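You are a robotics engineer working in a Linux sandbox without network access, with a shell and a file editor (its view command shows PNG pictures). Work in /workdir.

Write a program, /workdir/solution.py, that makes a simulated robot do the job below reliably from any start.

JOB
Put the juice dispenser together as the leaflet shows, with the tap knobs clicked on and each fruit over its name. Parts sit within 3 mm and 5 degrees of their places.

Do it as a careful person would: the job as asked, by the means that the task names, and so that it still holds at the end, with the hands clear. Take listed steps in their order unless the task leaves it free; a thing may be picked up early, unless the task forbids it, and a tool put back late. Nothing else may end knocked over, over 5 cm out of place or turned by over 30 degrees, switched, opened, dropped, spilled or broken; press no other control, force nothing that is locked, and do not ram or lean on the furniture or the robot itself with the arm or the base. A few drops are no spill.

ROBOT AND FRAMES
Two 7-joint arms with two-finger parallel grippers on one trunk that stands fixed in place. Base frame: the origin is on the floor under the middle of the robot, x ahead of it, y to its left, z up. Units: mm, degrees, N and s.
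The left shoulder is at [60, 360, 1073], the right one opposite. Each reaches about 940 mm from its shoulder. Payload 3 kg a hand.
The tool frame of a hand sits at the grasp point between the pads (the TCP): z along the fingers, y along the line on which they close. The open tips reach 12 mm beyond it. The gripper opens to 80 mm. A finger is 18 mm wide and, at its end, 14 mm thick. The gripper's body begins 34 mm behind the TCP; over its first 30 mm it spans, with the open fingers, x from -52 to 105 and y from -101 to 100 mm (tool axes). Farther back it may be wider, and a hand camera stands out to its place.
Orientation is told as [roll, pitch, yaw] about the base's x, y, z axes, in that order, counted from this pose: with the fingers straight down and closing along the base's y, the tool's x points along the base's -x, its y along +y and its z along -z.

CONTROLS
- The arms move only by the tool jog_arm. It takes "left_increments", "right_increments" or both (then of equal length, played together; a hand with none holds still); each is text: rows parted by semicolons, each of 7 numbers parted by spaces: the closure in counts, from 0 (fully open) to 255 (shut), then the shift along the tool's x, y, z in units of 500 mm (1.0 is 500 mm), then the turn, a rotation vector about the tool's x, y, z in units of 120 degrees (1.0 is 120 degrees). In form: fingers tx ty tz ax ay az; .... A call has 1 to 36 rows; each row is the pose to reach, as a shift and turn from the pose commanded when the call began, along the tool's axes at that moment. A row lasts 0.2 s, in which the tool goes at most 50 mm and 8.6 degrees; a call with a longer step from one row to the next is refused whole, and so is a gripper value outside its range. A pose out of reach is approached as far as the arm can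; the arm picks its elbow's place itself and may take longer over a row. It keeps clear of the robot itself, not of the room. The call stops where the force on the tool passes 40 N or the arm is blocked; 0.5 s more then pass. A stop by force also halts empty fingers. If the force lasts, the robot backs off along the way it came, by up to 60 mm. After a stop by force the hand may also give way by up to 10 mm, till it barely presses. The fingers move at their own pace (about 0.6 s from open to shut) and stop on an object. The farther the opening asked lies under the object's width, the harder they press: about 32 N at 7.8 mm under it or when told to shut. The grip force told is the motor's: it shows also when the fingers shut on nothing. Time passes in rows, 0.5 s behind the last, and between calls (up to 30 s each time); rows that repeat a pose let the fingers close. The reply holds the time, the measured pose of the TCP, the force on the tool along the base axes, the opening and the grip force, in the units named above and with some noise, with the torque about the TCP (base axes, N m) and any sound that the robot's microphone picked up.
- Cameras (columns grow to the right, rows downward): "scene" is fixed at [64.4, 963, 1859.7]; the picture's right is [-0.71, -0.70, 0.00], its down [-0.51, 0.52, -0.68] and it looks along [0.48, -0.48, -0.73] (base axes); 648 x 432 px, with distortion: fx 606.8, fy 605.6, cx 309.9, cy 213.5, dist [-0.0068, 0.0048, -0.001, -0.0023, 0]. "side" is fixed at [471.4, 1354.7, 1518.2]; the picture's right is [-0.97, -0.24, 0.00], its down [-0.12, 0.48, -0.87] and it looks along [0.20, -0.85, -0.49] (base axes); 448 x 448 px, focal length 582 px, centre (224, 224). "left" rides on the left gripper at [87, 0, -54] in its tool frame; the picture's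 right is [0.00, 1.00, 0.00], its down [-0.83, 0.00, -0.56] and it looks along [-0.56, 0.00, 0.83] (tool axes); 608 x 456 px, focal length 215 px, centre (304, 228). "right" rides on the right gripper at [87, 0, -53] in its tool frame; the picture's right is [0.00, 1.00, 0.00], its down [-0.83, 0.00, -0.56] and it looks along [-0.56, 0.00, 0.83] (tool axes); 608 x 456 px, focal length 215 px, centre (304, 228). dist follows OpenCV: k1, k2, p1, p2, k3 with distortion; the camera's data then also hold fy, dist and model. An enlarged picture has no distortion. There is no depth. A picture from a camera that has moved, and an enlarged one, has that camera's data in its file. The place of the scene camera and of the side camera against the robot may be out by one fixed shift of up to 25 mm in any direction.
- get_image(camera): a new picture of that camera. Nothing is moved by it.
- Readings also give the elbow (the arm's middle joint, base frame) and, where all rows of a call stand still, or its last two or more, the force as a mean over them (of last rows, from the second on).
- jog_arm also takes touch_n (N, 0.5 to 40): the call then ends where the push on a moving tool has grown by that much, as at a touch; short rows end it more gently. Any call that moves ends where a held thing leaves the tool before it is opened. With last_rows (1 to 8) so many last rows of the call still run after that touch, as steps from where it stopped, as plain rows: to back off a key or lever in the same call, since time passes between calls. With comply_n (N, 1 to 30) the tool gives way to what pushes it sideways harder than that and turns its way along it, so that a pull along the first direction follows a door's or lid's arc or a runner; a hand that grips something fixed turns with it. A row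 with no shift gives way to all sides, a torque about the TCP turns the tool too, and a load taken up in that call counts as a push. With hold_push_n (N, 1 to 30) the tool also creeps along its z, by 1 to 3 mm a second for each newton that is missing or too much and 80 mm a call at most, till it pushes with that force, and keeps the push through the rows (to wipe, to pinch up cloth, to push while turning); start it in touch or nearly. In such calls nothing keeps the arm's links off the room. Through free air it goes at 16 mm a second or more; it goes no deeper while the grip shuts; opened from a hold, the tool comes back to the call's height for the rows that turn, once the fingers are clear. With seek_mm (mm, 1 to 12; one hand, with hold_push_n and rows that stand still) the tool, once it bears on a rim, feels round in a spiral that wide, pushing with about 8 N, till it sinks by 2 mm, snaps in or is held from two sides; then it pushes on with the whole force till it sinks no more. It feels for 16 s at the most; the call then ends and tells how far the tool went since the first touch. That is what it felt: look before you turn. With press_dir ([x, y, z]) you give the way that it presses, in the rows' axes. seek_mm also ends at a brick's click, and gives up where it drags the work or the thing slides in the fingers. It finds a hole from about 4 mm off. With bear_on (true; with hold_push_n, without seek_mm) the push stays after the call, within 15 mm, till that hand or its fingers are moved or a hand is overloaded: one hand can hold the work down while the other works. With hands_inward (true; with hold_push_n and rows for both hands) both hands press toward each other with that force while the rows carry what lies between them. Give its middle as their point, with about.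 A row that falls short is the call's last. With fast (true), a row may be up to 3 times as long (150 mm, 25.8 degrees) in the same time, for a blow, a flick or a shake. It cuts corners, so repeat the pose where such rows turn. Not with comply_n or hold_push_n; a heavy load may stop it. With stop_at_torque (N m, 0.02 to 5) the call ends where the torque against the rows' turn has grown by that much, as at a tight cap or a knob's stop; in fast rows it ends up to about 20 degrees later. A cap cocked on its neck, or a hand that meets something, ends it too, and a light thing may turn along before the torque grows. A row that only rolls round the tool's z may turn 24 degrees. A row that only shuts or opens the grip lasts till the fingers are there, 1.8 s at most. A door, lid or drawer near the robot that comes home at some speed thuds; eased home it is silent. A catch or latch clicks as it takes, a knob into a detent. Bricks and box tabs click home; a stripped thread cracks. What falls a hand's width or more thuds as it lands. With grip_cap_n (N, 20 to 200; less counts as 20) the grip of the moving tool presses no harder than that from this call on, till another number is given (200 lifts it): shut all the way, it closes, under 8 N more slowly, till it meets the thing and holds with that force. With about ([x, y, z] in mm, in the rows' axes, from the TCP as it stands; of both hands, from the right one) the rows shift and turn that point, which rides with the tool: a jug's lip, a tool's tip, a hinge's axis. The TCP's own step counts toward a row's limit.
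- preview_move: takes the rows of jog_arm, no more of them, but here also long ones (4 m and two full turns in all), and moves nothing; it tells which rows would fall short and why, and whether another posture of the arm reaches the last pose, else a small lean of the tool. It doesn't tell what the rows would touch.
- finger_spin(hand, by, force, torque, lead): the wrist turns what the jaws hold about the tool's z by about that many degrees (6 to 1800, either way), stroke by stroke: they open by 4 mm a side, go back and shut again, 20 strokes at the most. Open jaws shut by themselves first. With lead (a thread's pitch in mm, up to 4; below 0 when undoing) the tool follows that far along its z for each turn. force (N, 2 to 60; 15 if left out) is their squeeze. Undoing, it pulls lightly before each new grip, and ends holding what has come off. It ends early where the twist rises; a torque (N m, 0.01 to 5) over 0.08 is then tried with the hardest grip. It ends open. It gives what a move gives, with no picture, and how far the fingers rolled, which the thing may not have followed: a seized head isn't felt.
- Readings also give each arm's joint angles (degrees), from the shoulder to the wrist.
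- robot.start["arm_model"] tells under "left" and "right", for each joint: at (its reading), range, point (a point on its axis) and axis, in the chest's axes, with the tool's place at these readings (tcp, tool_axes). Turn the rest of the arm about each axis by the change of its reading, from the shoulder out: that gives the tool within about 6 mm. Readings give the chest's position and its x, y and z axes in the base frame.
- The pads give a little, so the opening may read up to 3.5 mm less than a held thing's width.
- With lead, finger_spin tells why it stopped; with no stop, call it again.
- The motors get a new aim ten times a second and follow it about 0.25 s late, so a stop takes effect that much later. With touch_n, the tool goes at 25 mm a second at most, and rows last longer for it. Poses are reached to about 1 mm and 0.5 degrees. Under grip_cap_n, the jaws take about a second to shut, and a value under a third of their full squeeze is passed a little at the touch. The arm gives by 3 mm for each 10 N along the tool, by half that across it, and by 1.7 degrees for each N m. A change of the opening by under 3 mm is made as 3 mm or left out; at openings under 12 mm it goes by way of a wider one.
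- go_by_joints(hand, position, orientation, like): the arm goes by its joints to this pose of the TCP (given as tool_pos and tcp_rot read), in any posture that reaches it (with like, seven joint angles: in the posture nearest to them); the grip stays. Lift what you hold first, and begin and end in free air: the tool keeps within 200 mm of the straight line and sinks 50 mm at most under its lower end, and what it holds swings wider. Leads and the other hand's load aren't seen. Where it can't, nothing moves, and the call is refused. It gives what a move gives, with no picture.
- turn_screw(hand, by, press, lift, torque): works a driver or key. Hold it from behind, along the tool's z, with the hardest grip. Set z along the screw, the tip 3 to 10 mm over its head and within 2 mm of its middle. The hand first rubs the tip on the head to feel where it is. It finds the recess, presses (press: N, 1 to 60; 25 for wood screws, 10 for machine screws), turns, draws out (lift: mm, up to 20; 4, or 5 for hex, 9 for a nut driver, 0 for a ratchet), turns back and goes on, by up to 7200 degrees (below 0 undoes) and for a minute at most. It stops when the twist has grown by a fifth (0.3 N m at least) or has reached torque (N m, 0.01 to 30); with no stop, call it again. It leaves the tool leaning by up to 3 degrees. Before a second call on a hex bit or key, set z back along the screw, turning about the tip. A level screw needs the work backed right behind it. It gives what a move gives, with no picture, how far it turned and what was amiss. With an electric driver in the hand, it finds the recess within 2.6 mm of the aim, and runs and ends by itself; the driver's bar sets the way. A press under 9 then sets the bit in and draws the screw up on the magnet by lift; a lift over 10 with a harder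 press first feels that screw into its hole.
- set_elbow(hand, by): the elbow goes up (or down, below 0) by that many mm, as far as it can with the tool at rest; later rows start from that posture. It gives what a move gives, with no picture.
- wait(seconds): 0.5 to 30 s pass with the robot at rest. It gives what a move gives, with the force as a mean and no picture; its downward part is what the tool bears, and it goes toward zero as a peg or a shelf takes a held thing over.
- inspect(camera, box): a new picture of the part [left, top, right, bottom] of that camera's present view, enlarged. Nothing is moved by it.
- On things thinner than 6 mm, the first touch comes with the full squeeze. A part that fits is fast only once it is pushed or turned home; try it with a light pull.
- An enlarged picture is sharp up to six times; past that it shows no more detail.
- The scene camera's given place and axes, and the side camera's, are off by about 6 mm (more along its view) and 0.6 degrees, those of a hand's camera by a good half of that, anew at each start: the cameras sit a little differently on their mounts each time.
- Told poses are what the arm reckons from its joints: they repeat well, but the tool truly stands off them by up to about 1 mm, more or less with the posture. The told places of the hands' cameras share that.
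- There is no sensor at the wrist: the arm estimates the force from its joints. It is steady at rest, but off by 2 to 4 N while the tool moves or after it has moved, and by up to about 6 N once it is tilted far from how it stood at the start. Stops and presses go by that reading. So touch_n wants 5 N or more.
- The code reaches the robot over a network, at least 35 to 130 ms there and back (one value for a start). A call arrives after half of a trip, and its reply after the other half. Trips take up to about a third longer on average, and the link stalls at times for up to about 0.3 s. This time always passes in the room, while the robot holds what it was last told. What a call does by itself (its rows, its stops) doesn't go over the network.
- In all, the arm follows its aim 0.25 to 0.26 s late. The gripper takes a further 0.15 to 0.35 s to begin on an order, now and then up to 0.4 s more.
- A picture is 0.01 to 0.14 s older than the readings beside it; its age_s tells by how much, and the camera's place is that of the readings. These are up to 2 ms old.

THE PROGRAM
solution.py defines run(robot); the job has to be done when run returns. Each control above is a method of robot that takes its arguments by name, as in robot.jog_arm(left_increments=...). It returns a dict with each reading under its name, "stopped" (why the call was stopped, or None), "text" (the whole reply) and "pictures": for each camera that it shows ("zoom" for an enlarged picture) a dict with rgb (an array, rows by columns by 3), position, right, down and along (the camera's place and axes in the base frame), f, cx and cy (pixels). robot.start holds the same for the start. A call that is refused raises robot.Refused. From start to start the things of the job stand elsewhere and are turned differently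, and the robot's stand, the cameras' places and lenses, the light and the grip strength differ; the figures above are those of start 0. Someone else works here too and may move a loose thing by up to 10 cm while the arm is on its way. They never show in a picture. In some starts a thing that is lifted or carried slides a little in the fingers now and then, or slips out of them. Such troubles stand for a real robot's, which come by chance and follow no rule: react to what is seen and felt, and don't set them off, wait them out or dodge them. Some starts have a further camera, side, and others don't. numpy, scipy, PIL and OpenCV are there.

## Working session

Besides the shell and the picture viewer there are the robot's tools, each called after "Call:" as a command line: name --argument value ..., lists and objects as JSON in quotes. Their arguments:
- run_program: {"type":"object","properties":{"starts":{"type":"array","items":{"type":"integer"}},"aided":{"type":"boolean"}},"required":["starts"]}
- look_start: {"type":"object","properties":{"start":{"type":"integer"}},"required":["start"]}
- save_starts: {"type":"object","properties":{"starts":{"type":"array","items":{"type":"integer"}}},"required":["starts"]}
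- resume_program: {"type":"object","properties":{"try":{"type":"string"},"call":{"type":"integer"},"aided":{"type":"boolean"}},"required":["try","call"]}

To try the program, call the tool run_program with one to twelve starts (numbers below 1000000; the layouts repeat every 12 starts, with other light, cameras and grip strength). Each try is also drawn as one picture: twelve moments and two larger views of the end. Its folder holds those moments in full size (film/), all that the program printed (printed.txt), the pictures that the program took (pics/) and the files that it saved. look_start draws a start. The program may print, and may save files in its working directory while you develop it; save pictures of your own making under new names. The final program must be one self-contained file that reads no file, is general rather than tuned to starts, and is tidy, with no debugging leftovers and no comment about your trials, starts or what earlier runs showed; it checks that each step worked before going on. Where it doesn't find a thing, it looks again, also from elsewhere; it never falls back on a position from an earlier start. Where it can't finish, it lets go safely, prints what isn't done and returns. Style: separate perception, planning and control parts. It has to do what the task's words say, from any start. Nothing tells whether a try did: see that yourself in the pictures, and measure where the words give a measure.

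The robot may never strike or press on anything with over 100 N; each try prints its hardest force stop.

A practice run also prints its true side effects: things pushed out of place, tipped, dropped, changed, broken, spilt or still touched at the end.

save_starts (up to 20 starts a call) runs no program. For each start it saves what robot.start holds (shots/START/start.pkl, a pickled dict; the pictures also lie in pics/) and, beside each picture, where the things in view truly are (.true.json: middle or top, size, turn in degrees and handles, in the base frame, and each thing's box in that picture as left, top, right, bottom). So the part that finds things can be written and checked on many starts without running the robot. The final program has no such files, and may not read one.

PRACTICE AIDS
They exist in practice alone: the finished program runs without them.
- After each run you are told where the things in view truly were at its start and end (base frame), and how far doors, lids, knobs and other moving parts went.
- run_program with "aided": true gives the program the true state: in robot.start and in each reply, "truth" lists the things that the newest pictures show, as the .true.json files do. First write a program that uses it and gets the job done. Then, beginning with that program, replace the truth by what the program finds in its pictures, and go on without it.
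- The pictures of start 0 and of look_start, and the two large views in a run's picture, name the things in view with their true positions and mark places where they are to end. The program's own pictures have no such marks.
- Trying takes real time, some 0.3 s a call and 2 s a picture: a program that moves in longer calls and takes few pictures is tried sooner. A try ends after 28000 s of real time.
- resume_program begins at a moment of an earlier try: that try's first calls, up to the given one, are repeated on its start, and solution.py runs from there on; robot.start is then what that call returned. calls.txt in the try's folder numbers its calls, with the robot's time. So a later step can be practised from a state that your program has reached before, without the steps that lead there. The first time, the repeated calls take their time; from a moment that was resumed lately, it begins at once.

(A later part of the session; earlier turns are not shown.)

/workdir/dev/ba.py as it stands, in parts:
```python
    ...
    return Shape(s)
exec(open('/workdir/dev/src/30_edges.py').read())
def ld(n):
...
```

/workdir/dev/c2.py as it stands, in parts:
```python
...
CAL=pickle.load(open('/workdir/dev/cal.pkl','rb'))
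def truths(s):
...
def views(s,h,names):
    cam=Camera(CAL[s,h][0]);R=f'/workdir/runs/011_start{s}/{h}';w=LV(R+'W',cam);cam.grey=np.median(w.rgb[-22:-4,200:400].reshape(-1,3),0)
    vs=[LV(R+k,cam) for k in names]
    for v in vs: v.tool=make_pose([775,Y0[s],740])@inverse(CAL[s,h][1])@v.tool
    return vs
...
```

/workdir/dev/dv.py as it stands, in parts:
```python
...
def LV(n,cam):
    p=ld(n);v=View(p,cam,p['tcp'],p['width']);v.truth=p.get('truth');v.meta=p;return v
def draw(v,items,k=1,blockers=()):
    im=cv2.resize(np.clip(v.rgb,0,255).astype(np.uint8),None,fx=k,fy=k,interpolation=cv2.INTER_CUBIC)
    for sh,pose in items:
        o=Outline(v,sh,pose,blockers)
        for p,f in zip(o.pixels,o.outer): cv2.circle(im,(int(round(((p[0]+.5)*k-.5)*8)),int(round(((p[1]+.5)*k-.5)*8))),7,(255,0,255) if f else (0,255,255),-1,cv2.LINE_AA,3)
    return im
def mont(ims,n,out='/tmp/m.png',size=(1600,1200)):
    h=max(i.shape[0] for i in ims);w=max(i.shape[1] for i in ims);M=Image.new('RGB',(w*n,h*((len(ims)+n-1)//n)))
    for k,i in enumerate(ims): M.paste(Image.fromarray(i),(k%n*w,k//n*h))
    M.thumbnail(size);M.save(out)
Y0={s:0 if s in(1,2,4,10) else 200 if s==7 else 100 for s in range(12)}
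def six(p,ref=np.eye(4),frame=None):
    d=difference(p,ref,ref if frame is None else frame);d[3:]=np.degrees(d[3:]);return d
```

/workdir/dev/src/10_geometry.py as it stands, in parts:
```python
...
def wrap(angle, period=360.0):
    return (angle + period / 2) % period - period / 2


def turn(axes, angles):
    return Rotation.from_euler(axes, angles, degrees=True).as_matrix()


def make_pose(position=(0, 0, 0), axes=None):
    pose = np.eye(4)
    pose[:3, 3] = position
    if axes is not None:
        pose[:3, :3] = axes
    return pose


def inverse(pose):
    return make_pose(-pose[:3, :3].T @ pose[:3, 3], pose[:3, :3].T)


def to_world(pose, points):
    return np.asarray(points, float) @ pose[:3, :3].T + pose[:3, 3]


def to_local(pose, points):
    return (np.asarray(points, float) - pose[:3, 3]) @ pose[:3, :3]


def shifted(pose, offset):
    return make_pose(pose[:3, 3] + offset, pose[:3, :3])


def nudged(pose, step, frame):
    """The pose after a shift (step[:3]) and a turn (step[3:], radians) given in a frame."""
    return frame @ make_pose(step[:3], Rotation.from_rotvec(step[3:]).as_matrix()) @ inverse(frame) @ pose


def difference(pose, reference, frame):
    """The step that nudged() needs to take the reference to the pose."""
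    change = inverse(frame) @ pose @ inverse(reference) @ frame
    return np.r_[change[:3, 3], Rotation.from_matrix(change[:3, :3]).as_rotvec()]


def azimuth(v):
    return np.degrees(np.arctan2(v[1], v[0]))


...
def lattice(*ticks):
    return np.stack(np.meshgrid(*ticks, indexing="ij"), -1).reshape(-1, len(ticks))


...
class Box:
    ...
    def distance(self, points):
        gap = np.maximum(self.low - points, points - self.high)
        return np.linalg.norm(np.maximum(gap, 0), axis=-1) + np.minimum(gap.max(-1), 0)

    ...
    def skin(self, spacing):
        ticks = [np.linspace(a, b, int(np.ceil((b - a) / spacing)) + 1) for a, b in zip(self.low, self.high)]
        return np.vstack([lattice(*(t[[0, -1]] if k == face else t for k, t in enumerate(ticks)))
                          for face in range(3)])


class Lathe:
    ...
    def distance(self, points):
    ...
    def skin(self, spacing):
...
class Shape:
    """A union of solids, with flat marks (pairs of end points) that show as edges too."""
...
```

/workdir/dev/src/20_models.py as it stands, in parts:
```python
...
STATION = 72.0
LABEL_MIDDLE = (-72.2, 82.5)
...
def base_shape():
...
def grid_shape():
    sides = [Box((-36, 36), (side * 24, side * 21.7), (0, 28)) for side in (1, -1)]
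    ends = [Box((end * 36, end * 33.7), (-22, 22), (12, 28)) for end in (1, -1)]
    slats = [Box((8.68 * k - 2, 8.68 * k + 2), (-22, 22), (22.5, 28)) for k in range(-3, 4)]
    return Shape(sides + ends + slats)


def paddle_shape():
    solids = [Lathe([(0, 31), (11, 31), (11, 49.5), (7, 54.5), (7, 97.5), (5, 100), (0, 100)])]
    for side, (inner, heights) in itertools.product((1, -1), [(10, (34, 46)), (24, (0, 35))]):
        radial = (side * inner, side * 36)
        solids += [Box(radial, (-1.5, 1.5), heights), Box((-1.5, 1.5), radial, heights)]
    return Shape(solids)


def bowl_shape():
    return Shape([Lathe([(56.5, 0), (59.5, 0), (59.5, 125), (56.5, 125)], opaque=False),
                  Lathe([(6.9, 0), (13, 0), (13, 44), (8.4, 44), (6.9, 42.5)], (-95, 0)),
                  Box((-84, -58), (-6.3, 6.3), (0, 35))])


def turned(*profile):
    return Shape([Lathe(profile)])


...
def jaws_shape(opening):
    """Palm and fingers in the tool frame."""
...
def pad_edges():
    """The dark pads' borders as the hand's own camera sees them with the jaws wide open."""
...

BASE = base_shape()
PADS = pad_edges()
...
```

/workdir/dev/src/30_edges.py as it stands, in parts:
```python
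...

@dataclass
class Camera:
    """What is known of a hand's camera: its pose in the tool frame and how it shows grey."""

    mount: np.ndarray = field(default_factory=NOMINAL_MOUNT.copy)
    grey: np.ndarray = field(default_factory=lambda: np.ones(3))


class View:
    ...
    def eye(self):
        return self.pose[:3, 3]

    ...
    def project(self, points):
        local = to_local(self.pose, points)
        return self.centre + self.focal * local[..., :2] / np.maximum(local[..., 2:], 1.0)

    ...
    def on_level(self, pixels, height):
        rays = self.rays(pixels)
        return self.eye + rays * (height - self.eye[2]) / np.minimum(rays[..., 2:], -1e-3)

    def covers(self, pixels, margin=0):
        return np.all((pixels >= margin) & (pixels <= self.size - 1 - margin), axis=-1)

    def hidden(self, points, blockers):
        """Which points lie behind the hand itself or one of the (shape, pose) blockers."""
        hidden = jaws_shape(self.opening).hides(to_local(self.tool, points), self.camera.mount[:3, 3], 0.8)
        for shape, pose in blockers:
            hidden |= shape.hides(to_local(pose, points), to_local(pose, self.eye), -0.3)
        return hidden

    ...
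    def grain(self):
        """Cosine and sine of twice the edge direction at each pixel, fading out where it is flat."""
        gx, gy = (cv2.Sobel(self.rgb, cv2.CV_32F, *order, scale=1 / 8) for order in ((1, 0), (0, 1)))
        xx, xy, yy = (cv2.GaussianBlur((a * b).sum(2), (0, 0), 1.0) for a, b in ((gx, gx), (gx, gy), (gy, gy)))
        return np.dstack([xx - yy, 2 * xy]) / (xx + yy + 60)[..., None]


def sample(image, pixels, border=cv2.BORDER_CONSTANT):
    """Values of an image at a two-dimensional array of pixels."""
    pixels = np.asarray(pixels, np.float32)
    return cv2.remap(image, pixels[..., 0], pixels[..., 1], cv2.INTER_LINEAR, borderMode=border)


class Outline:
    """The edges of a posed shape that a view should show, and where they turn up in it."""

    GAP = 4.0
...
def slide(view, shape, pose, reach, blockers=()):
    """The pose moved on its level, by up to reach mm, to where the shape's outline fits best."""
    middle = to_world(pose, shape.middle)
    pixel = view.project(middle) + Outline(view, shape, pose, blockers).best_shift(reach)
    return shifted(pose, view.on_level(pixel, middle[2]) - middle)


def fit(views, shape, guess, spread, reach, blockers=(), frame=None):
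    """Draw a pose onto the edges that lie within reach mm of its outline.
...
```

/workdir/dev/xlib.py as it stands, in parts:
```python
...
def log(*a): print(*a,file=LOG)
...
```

```bash
cd /workdir; python3 - <<'EOF'
s=open('dev/src/20_models.py').read()
s=s[:s.index('BASE = base_shape()')]
s+='''@dataclass(eq=False)
class Kind:
    """One sort of thing: how it looks, where it is held, and how it goes into its place.

    period: the turn about its axis after which it is the same again (0 if it is round)
    stand: how high it stands in a block's hole, if it comes in one
    width, tip, rim: the jaws close on this width, with their tips at this height, so far off the axis
    seat: its place, from the foot of its station's post at table level
    entry: how far above the seat it can first touch; press: the push that seats it, in N
    tight: it is a push fit; soft: it squashes in a firm grip
    """

    name: str
    shape: Shape
    colour: str
    count: int = 2
    period: float = 0
    stand: float = 0
    width: float = 0
    tip: float = 0
    rim: float = 0
    seat: tuple = ()
    entry: float = 0
    press: float = 8
    tight: bool = False
    soft: bool = False


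PADS = pad_edges()
BASE = Kind("base", base_shape(), "white", count=1, period=360)
BLOCK = Kind("block", Shape([Box((-42, 42), (-16, 16), (0, 36))]), "brown", period=180)
PAN = Kind("drip pan", Shape([Box((-40, 40), (-28, 28), (0, 21.7))]), "dark",
           period=180, width=56, tip=8.5, seat=(-115.5, 0, 6), entry=6)
GRID = Kind("drip grid", grid_shape(), "white", period=180, width=48, tip=20, seat=(-115.5, 0, 10), entry=18)
SEAL = Kind("seal", turned((21.3, 0), (26.5, 0), (28, 1.5), (28, 10), (26, 12), (21.8, 12), (20.3, 10.5),
                           (20.3, 1.5)), "blue",
            width=55.5, tip=1.2, seat=(0, 0, 130), entry=50, press=22, tight=True, soft=True)
BEARING = Kind("bearing", turned((4.3, 0), (6.2, 0), (7, 0.8), (7, 14.7), (6, 16), (4.3, 16), (3.2, 14.8),
                                 (3.2, 1.2)), "black",
               width=13.5, tip=2, seat=(0, 0, 180), entry=17, press=28, tight=True)
BOWL = Kind("bowl", bowl_shape(), "glass", period=360, width=3, tip=103, rim=58, seat=(0, 0, 130), entry=13, press=12)
PADDLE = Kind("paddle", paddle_shape(), "white", period=90, width=13.5, tip=81, seat=(0, 0, 149), entry=16)
PISTON = Kind("piston", turned((0, 0), (5, 0), (6.6, 2), (6.6, 34), (11, 34), (11, 44.5), (3, 44.5), (3, 53.5),
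                               (1.8, 55), (0, 55)), "steel",
              stand=2, width=21.5, tip=35.3, seat=(-95, 0, 140.7), entry=34, press=16, tight=True)
KNOB = Kind("knob", turned((0, 0), (12, 0), (12, 11), (14, 13), (14, 21.2), (9.3, 25.3), (0, 25.5)), "red",
            width=27.5, tip=6, seat=(-95, 0, 186), entry=10, press=30, tight=True)
LID = Kind("lid", turned((0, 0), (52, 0), (56, 7), (62, 7), (62, 10), (15, 13), (15, 33), (7.3, 33), (5.35, 31),
                         (5.35, 15), (0, 15)), "dark", width=29.5, tip=15, seat=(0, 0, 248), entry=7)
LIME = Kind("lime", turned((0, 0), (5, 0), (5, 18), (10, 18), (16.5, 24), (17.6, 36), (13.2, 45.3), (5, 50),
                           (0, 51)), "green", count=1, stand=18, width=34.5, tip=21, seat=(0, 0, 263), entry=18)
MANGO = Kind("mango", turned((0, 0), (5, 0), (5, 18), (10, 18), (16.5, 25), (18.2, 39), (14, 52), (5, 58.5),
                             (0, 59)), "orange", count=1, stand=18, width=36, tip=24, seat=(0, 0, 263), entry=18)

LEAFLET = [PAN, GRID, SEAL, BEARING, BOWL, PADDLE, PISTON, KNOB, LID]
SEARCH_ORDER = [LID, PAN, SEAL, KNOB, LIME, MANGO, BOWL, GRID, PADDLE, BLOCK, PISTON, BEARING]


@dataclass(eq=False)
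class Thing:
    kind: Kind
    pose: np.ndarray
    fixed: bool = False

    @property
    def middle(self):
        return to_world(self.pose, self.kind.shape.middle)
'''
open('dev/src/20_models.py','w').write(s)
s=open('dev/src/30_edges.py').read()
s=s.replace("lambda: np.ones(3)","lambda: np.array([180.0, 170.0, 158.0])")
s=s.replace('''        return np.dstack([xx - yy, 2 * xy]) / (xx + yy + 60)[..., None]
''','''        return np.dstack([xx - yy, 2 * xy]) / (xx + yy + 60)[..., None]

    @cached_property
    def tints(self):
        """Log red/green, log green/blue and brightness at each pixel, against the camera's grey."""
        logs = np.log((self.rgb + 4) / self.camera.grey)
        return np.dstack([-np.diff(logs), self.rgb.max(2) / self.camera.grey.max()]).astype(np.float32)

    def mask(self, colour):
        ranges = [cv2.inRange(self.tints, *np.transpose(limits).astype(float)) for limits in COLOURS[colour]]
        return np.any(ranges, axis=0).astype(np.float32)
''')
s=s.replace('''

@dataclass
class Camera''','''
COLOURS = dict(
    dark=[((-0.12, 0.12), (-0.25, 0.1), (0, 0.75)), ((-0.15, 0.3), (-0.3, 0.7), (0, 0.42))],
    black=[((-0.2, 0.4), (-0.3, 0.8), (0, 0.45))],
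    white=[((-0.08, 0.14), (-0.1, 0.28), (0.6, 9))],
    glass=[((-0.1, 0.1), (-0.1, 0.3), (0.45, 9))],
    steel=[((-0.12, 0.4), (-0.15, 0.32), (0.2, 9))],
    brown=[((0.16, 0.45), (0.2, 0.8), (0.25, 1.1))],
    blue=[((-9, -0.12), (-9, -0.1), (0, 9))],
    red=[((0.55, 9), (-0.3, 0.7), (0, 9))],
    green=[((-9, -0.18), (0.55, 9), (0, 9))],
    orange=[((0.15, 0.65), (0.78, 9), (0.55, 9))])
VIVID = ("blue", "red", "green", "orange")


@dataclass
class Camera''')
open('dev/src/30_edges.py','w').write(s)
EOF
cat > dev/src/40_finding.py <<'EOF'
# ======================================================================================
# Perception: calibration and finding things
# ======================================================================================


def blobs(mask, count):
    """Centres and areas of the largest patches of a mask."""
    closed = cv2.morphologyEx(mask.astype(np.uint8), cv2.MORPH_CLOSE, np.ones((3, 3), np.uint8))
    contours, _ = cv2.findContours(closed, cv2.RETR_EXTERNAL, cv2.CHAIN_APPROX_SIMPLE)
    moments = sorted((cv2.moments(cv2.convexHull(c)) for c in contours), key=lambda m: -m["m00"])
    return [np.array([m["m10"], m["m01"]]) / m["m00"] for m in moments[:count] if m["m00"] > 30]


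def fit_base(view, guess):
    pose = slide(view, BASE.shape, guess, 25)
    for reach in (8, 2):
        pose = fit([view], BASE.shape, pose, [20, 20, 20, 1, 1, 3], reach)
    return pose, Outline(view, BASE.shape, pose).support()


def find_base(view):
    """The base's pose and the side (+1: left) of its mango label, or None; found by its two labels."""
    for mango, lime in itertools.product(blobs(view.mask("orange"), 2), blobs(view.mask("green"), 2)):
        ends = view.on_level([mango, lime], view.eye[2] - 1) - view.eye
        ends *= 2 * STATION / np.linalg.norm(ends[0] - ends[1])
        inward = np.cross(ends[0] - ends[1], UP)
        side = int(np.sign(inward @ ends[0]))
        axes = turn("z", azimuth(side * inward))
        origin = view.eye + ends.mean(0) - axes @ [LABEL_MIDDLE[0], 0, LABEL_MIDDLE[1]]
        pose, support = fit_base(view, make_pose(origin, axes))
        if support > 0.55:
            return make_pose(pose[:3, 3], turn("z", azimuth(pose[:3, 0]))), side
    return None


def calibrate(camera, base_views, pad_views, guess):
    """Set a camera's mount and grey from views of the base and of its own pads; give the base's pose."""
    fits = [(view, *fit_base(view, guess)) for view in base_views]
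    sightings = [(view.tool, inverse(view.pose) @ pose) for view, pose, support in fits if support > 0.55]
    if len(sightings) < 3:
        return None
    frame = guess @ make_pose(BASE.shape.middle)
    noise = np.r_[[0.4] * 3, [np.radians(0.1)] * 3]

    def solve(freedom):
        start = camera.mount

        def unpack(x):
            return nudged(start, x[:6], np.eye(4)), nudged(guess, np.r_[x[6:9], 0, 0, x[9]], frame)

        def errors(x):
            mount, base = unpack(x)
            misses = [difference(tool @ mount @ seen, base, frame) / noise for tool, seen in sightings]
            return np.r_[np.ravel(misses), x[:3] / freedom]

        camera.mount, base = unpack(least_squares(errors, np.zeros(10), x_scale="jac").x)
        return base

    solve(freedom=10.0)
    tool = pad_views[0].tool
    for reach in (3, 1):
        pads = fit(pad_views, PADS, tool, [3, 3, 3, 0, 0, 0], reach, frame=tool)
        camera.mount = shifted(camera.mount, -to_local(tool, pads[:3, 3]))
    if min(Outline(view, PADS, view.tool).support() for view in pad_views) < 0.6:
        return None
    base = solve(freedom=0.01)
    sole = to_world(base, lattice(np.linspace(-150, -100, 6), np.linspace(-25, 25, 6), [6]))
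    camera.grey = np.median(sample(base_views[0].rgb, [base_views[0].project(sole)])[0], axis=0)
    return base


def resting_poses(kind):
    """The ways in which a thing may be found on the table, as poses over the origin."""
    return [make_pose([0, 0, kind.stand])]


@lru_cache(maxsize=None)
def probes(kind):
    """A few points in the body of a thing, at which its colour is looked for."""
    points = []
    for solid in kind.shape.solids:
        inner = lattice(*np.linspace(solid.low, solid.high, 24)[1:-1].T)
        depth = -solid.distance(inner)
        inner = inner[(depth > min(1.5, 0.6 * depth.max())) & (inner[:, 2] > kind.stand)]
        count = max(60 // len(kind.shape.solids), 6)
        points.append(np.random.default_rng(0).choice(inner, count))
    return np.vstack(points)


def likeness(view, kind, pose, blockers):
    """How well (0 to 1) a thing at this pose agrees with the picture, and how much of it is in sight."""
    outline = Outline(view, kind.shape, pose, blockers)
    points = to_world(pose, probes(kind))
    points = points[view.covers(view.project(points)) & ~view.hidden(points, blockers)]
    if len(points) < 5:
        return 0.0, 0.0
    colour = sample(view.mask(kind.colour), [view.project(points)]).mean()
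    return outline.support() * min(1.0, colour / 0.55), outline.shown


def settle(view, kind, guess, blockers, reach):
    """The pose near a guess at which a resting thing shows in the picture."""
    is_round = kind.period == 0 and abs(guess[2, 2]) > 0.99
    pose = slide(view, kind.shape, guess, reach, blockers)
    return fit([view], kind.shape, pose, [5, 5, 0, 0, 0, 0 if is_round else 10], min(reach, 2 if is_round else 5),
               blockers)


def free_mask(view, kind, things):
    """Pixels of a thing's colour that are not accounted for by the hand or by known things."""
    mask = view.mask(kind.colour)
    rivals = [(t.kind.shape, t.pose) for t in things if kind.colour not in VIVID or t.kind is kind]
    for shape, pose in rivals + [(jaws_shape(view.opening), view.tool)]:
        for solid in shape.solids:
            corners = to_world(pose, solid.skin(15))
            if getattr(solid, "opaque", True) or kind.colour in ("white", "glass"):
                hull = cv2.convexHull(np.clip(view.project(corners), -2e4, 2e4).astype(np.int32))
                cv2.fillConvexPoly(mask, hull, 0)
    return mask


def colour_seeds(view, kind, rest, mask, count):
    """Poses at which a thing resting that way would cover a patch of its colour."""
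    middle = to_world(rest, kind.shape.middle)
    scale = view.focal / max(view.eye[2] - middle[2], 100.0)
    around = cv2.blur(mask, (int(1.6 * kind.shape.span * scale) | 1,) * 2)
    step = max(1, int(scale * max(2.0, kind.shape.span / 30)))
    pixels = np.argwhere(around[::step, ::step] > 0.03)[:, ::-1] * step
    places = view.on_level(pixels, middle[2])
    near = np.linalg.norm(places - view.eye, axis=1) < 600
    pixels, places = pixels[near][:32000], places[near][:32000]
    if not len(pixels):
        return []
    period = kind.period if abs(rest[2, 2]) > 0.99 else 360
    turns = [make_pose(axes=turn("z", yaw)) @ shifted(rest, -middle) for yaw in np.arange(0, max(period, 1), 12)]
    cover = np.array([sample(mask, view.project(places[:, None] + to_world(pose, probes(kind)))).mean(1)
                      for pose in turns])
    merit = np.where(cover.max(0) > 0.4, cover.max(0) - 0.7 * around[pixels[:, 1], pixels[:, 0]], 0)
    seeds = []
    while len(seeds) < count and merit.max() > 0.25:
        best = merit.argmax()
        seeds.append(shifted(turns[cover[:, best].argmax()], places[best]))
        merit[np.linalg.norm(places - places[best], axis=1) < 0.5 * kind.shape.span] = 0
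    return seeds


class Scene:
    """What stands where. The base sets the table's level and the places of the parts."""

    FOUND, STILL_THERE = 0.62, 0.45

    def __init__(self, base_pose):
        self.base = base_pose
        self.table = base_pose[2, 3]
        self.things = [Thing(BASE, base_pose, fixed=True)]

    def seat(self, kind, station):
        return self.base @ make_pose(np.add(kind.seat, [0, station * STATION, 0]))

    def of(self, kind):
        return [thing for thing in self.things if thing.kind is kind]

    def missing(self):
        return [kind for kind in SEARCH_ORDER if len(self.of(kind)) < kind.count]

    def blockers(self, near, but=None):
        return [(thing.kind.shape, thing.pose) for thing in self.things if thing is not but
                and np.linalg.norm(thing.middle[:2] - near[:2]) < 60 + thing.kind.shape.span]

    def track(self, view, thing, reach):
        """Bring a thing's pose up to date; False if the picture shows that it has gone."""
        blockers = self.blockers(thing.middle, thing)
        pose = settle(view, thing.kind, thing.pose, blockers, reach)
        if likeness(view, thing.kind, pose, blockers)[0] < self.STILL_THERE:
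            return False
        thing.pose = pose
        return True

    def search(self, view, kind):
        """Add the best match for a thing of this kind in the picture, if there is a good one."""
        mask = free_mask(view, kind, self.things)
        seeds = [block.pose @ make_pose([x, 0, kind.stand]) for block in self.of(BLOCK) for x in (-22, 22)
                 if kind.stand]
        for rest in resting_poses(kind):
            seeds += colour_seeds(view, kind, shifted(rest, self.table * UP), mask, 4)
        best, best_merit = None, self.FOUND
        for seed in seeds:
            blockers = self.blockers(seed[:3, 3])
            if Outline(view, kind.shape, seed, blockers).shown < 0.35:
                continue
            thing = Thing(kind, settle(view, kind, seed, blockers, 4 + kind.shape.span / 12))
            merit, shown = likeness(view, kind, thing.pose, blockers)
            merit *= min(1.0, shown / (0.4 if kind.stand else 0.65))
            if merit > best_merit and not self.overlaps(thing):
                best, best_merit = thing, merit
        if best:
            best.merit = best_merit
            self.things.append(best)
        return best

    def overlaps(self, thing):
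        points = to_world(thing.pose, probes(thing.kind))
        return any((other.kind.shape.distance(to_local(other.pose, points)) < 0).mean() > 0.25
                   for other in self.things if BLOCK not in (other.kind, thing.kind) or other.kind is thing.kind)
EOF
sed -i 's/BASE,/BASE.shape,/g' dev/c1.py
cat > dev/c3.py <<'EOF'
__name__='x'
exec(open('/workdir/dev/c2.py').read())
E={};ims=[]
for s in sorted({k[0] for k in CAL}):
    sc=Scene(make_pose([775,Y0[s],740]));t=time.time();T=truths(s);allv=[]
    for h in 'lr':
        for v in views(s,h,'DE'):
            A,=views(s,h,'A');v.camera.grey=np.median(sample(A.rgb,[A.project(to_world(sc.base,lattice(np.linspace(-150,-100,6),np.linspace(-25,25,6),[6])))])[0],0)
            for k in sc.missing(): sc.search(v,k)
            allv.append(v)
        r=find_base(LV(f'/workdir/runs/011_start{s}/{h}W',Camera()));print(six(r[0],sc.base)[[0,1,2,5]].round(1),r[1],end=' ')
    print(s,'missing',[k.name for k in sc.missing()],'%.1fs'%(time.time()-t))
    for th in sc.things[1:]:
        n=th.kind.name.split()[-1];c=[six(th.pose,p,make_pose(p[:3,3])) for m,p in T if m==n]
        d=min(c,key=lambda d:np.hypot(*d[:2])) if c else np.zeros(6);d[5]=wrap(d[5],th.kind.period) if th.kind.period else 0
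        E.setdefault(n,[]).append([np.hypot(*d[:2]),abs(d[5]),th.merit])
        if np.hypot(*d[:2])>3 or abs(d[5])>3: print('   BAD',n,th.pose[:3,3],d,th.merit)
    if s==int(sys.argv[1]): mont([draw(v,[(t.kind.shape,t.pose) for t in sc.things[1:]]) for v in allv],2)
for n,e in E.items(): e=np.array(e);print(n.ljust(8),len(e),'median',np.median(e,0),'max',e.max(0)[:2],'min merit %.2f'%e[:,2].min())
EOF
python3 dev/c3.py 11
```

```text
[-4.4  0.9  2.9  0.2] 1 [ 8.  -5.1 -5.9 -0.2] 1 0 missing ['drip pan', 'bowl', 'block'] 14.7s
[4.8 2.7 1.9 0.1] 1 [-5.4 -1.2  1.5  0.3] 1 1 missing ['bowl', 'drip grid', 'block'] 15.2s
[-1.  -3.  -1.4  0.2] 1 [ 4.   3.6 -3.8  0.2] 1 3 missing ['drip pan', 'bowl', 'drip grid', 'block'] 16.8s
[ 3.4 -0.5 -2.1  0.2] 1 [ 8.   1.2  0.2 -0.1] 1 5 missing ['bowl', 'block'] 17.7s
   BAD pan [636.15 311.9  740.  ] [ 3.15 -0.1   0.    0.   -0.    0.07] 0.7547169811320755
[2.1 4.7 0.9 0.4] 1 [ 3.9  0.3 -1.9  0.1] 1 6 missing ['drip pan', 'bowl', 'drip grid', 'block'] 15.8s
[ 0.9 -4.8  1.6 -0.1] 1 [-7.7  4.5 -2.   0.2] 1 7 missing ['drip pan', 'bowl'] 14.4s
   BAD bearing [749.32 -29.13 740.  ] [151.32 223.87   0.     0.     0.     0.  ] 0.7692307692307693
   BAD block [ 734.2  -102.87  740.  ] [-0.8   2.13  0.    0.   -0.    4.48] 0.6582278481012658
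[-1.9 -5.7 -2.1 -0. ] 1 [ 7.   0.1 -3.5  0.3] 1 8 missing ['bowl', 'block'] 16.5s
[ 0.7  3.7 -5.7  0.5] 1 [ 0.9  0.6 -4.1  0.1] 1 11 missing ['bowl', 'drip grid'] 16.9s
   BAD block [ 734.42 -203.56  740.  ] [-0.58  1.44  0.    0.   -0.    3.15] 0.6282051282051282
lid      16 median [0.73 0.   0.97] max [1.69 0.  ] min merit 0.94
lime     8 median [0.58 0.   1.  ] max [1.25 0.  ] min merit 0.98
bowl     1 median [0.89 0.15 0.64] max [0.89 0.15] min merit 0.64
paddle   16 median [0.87 0.25 0.77] max [1.95 1.5 ] min merit 0.63
bearing  16 median [1.06 0.   0.97] max [270.22   0.  ] min merit 0.77
seal     16 median [0.91 0.   0.89] max [1.84 0.  ] min merit 0.77
knob     16 median [0.  0.  0.9] max [0. 0.] min merit 0.75
grid     12 median [0.93 0.18 0.88] max [1.27 0.35] min merit 0.81
block    10 median [0.88 0.89 0.82] max [2.28 4.48] min merit 0.63
piston   16 median [0.65 0.   0.76] max [1.37 0.  ] min merit 0.68
mango    8 median [0.86 0.   0.97] max [1.58 0.  ] min merit 0.77
pan      12 median [1.19 0.49 0.74] max [3.15 1.68] min merit 0.62
```

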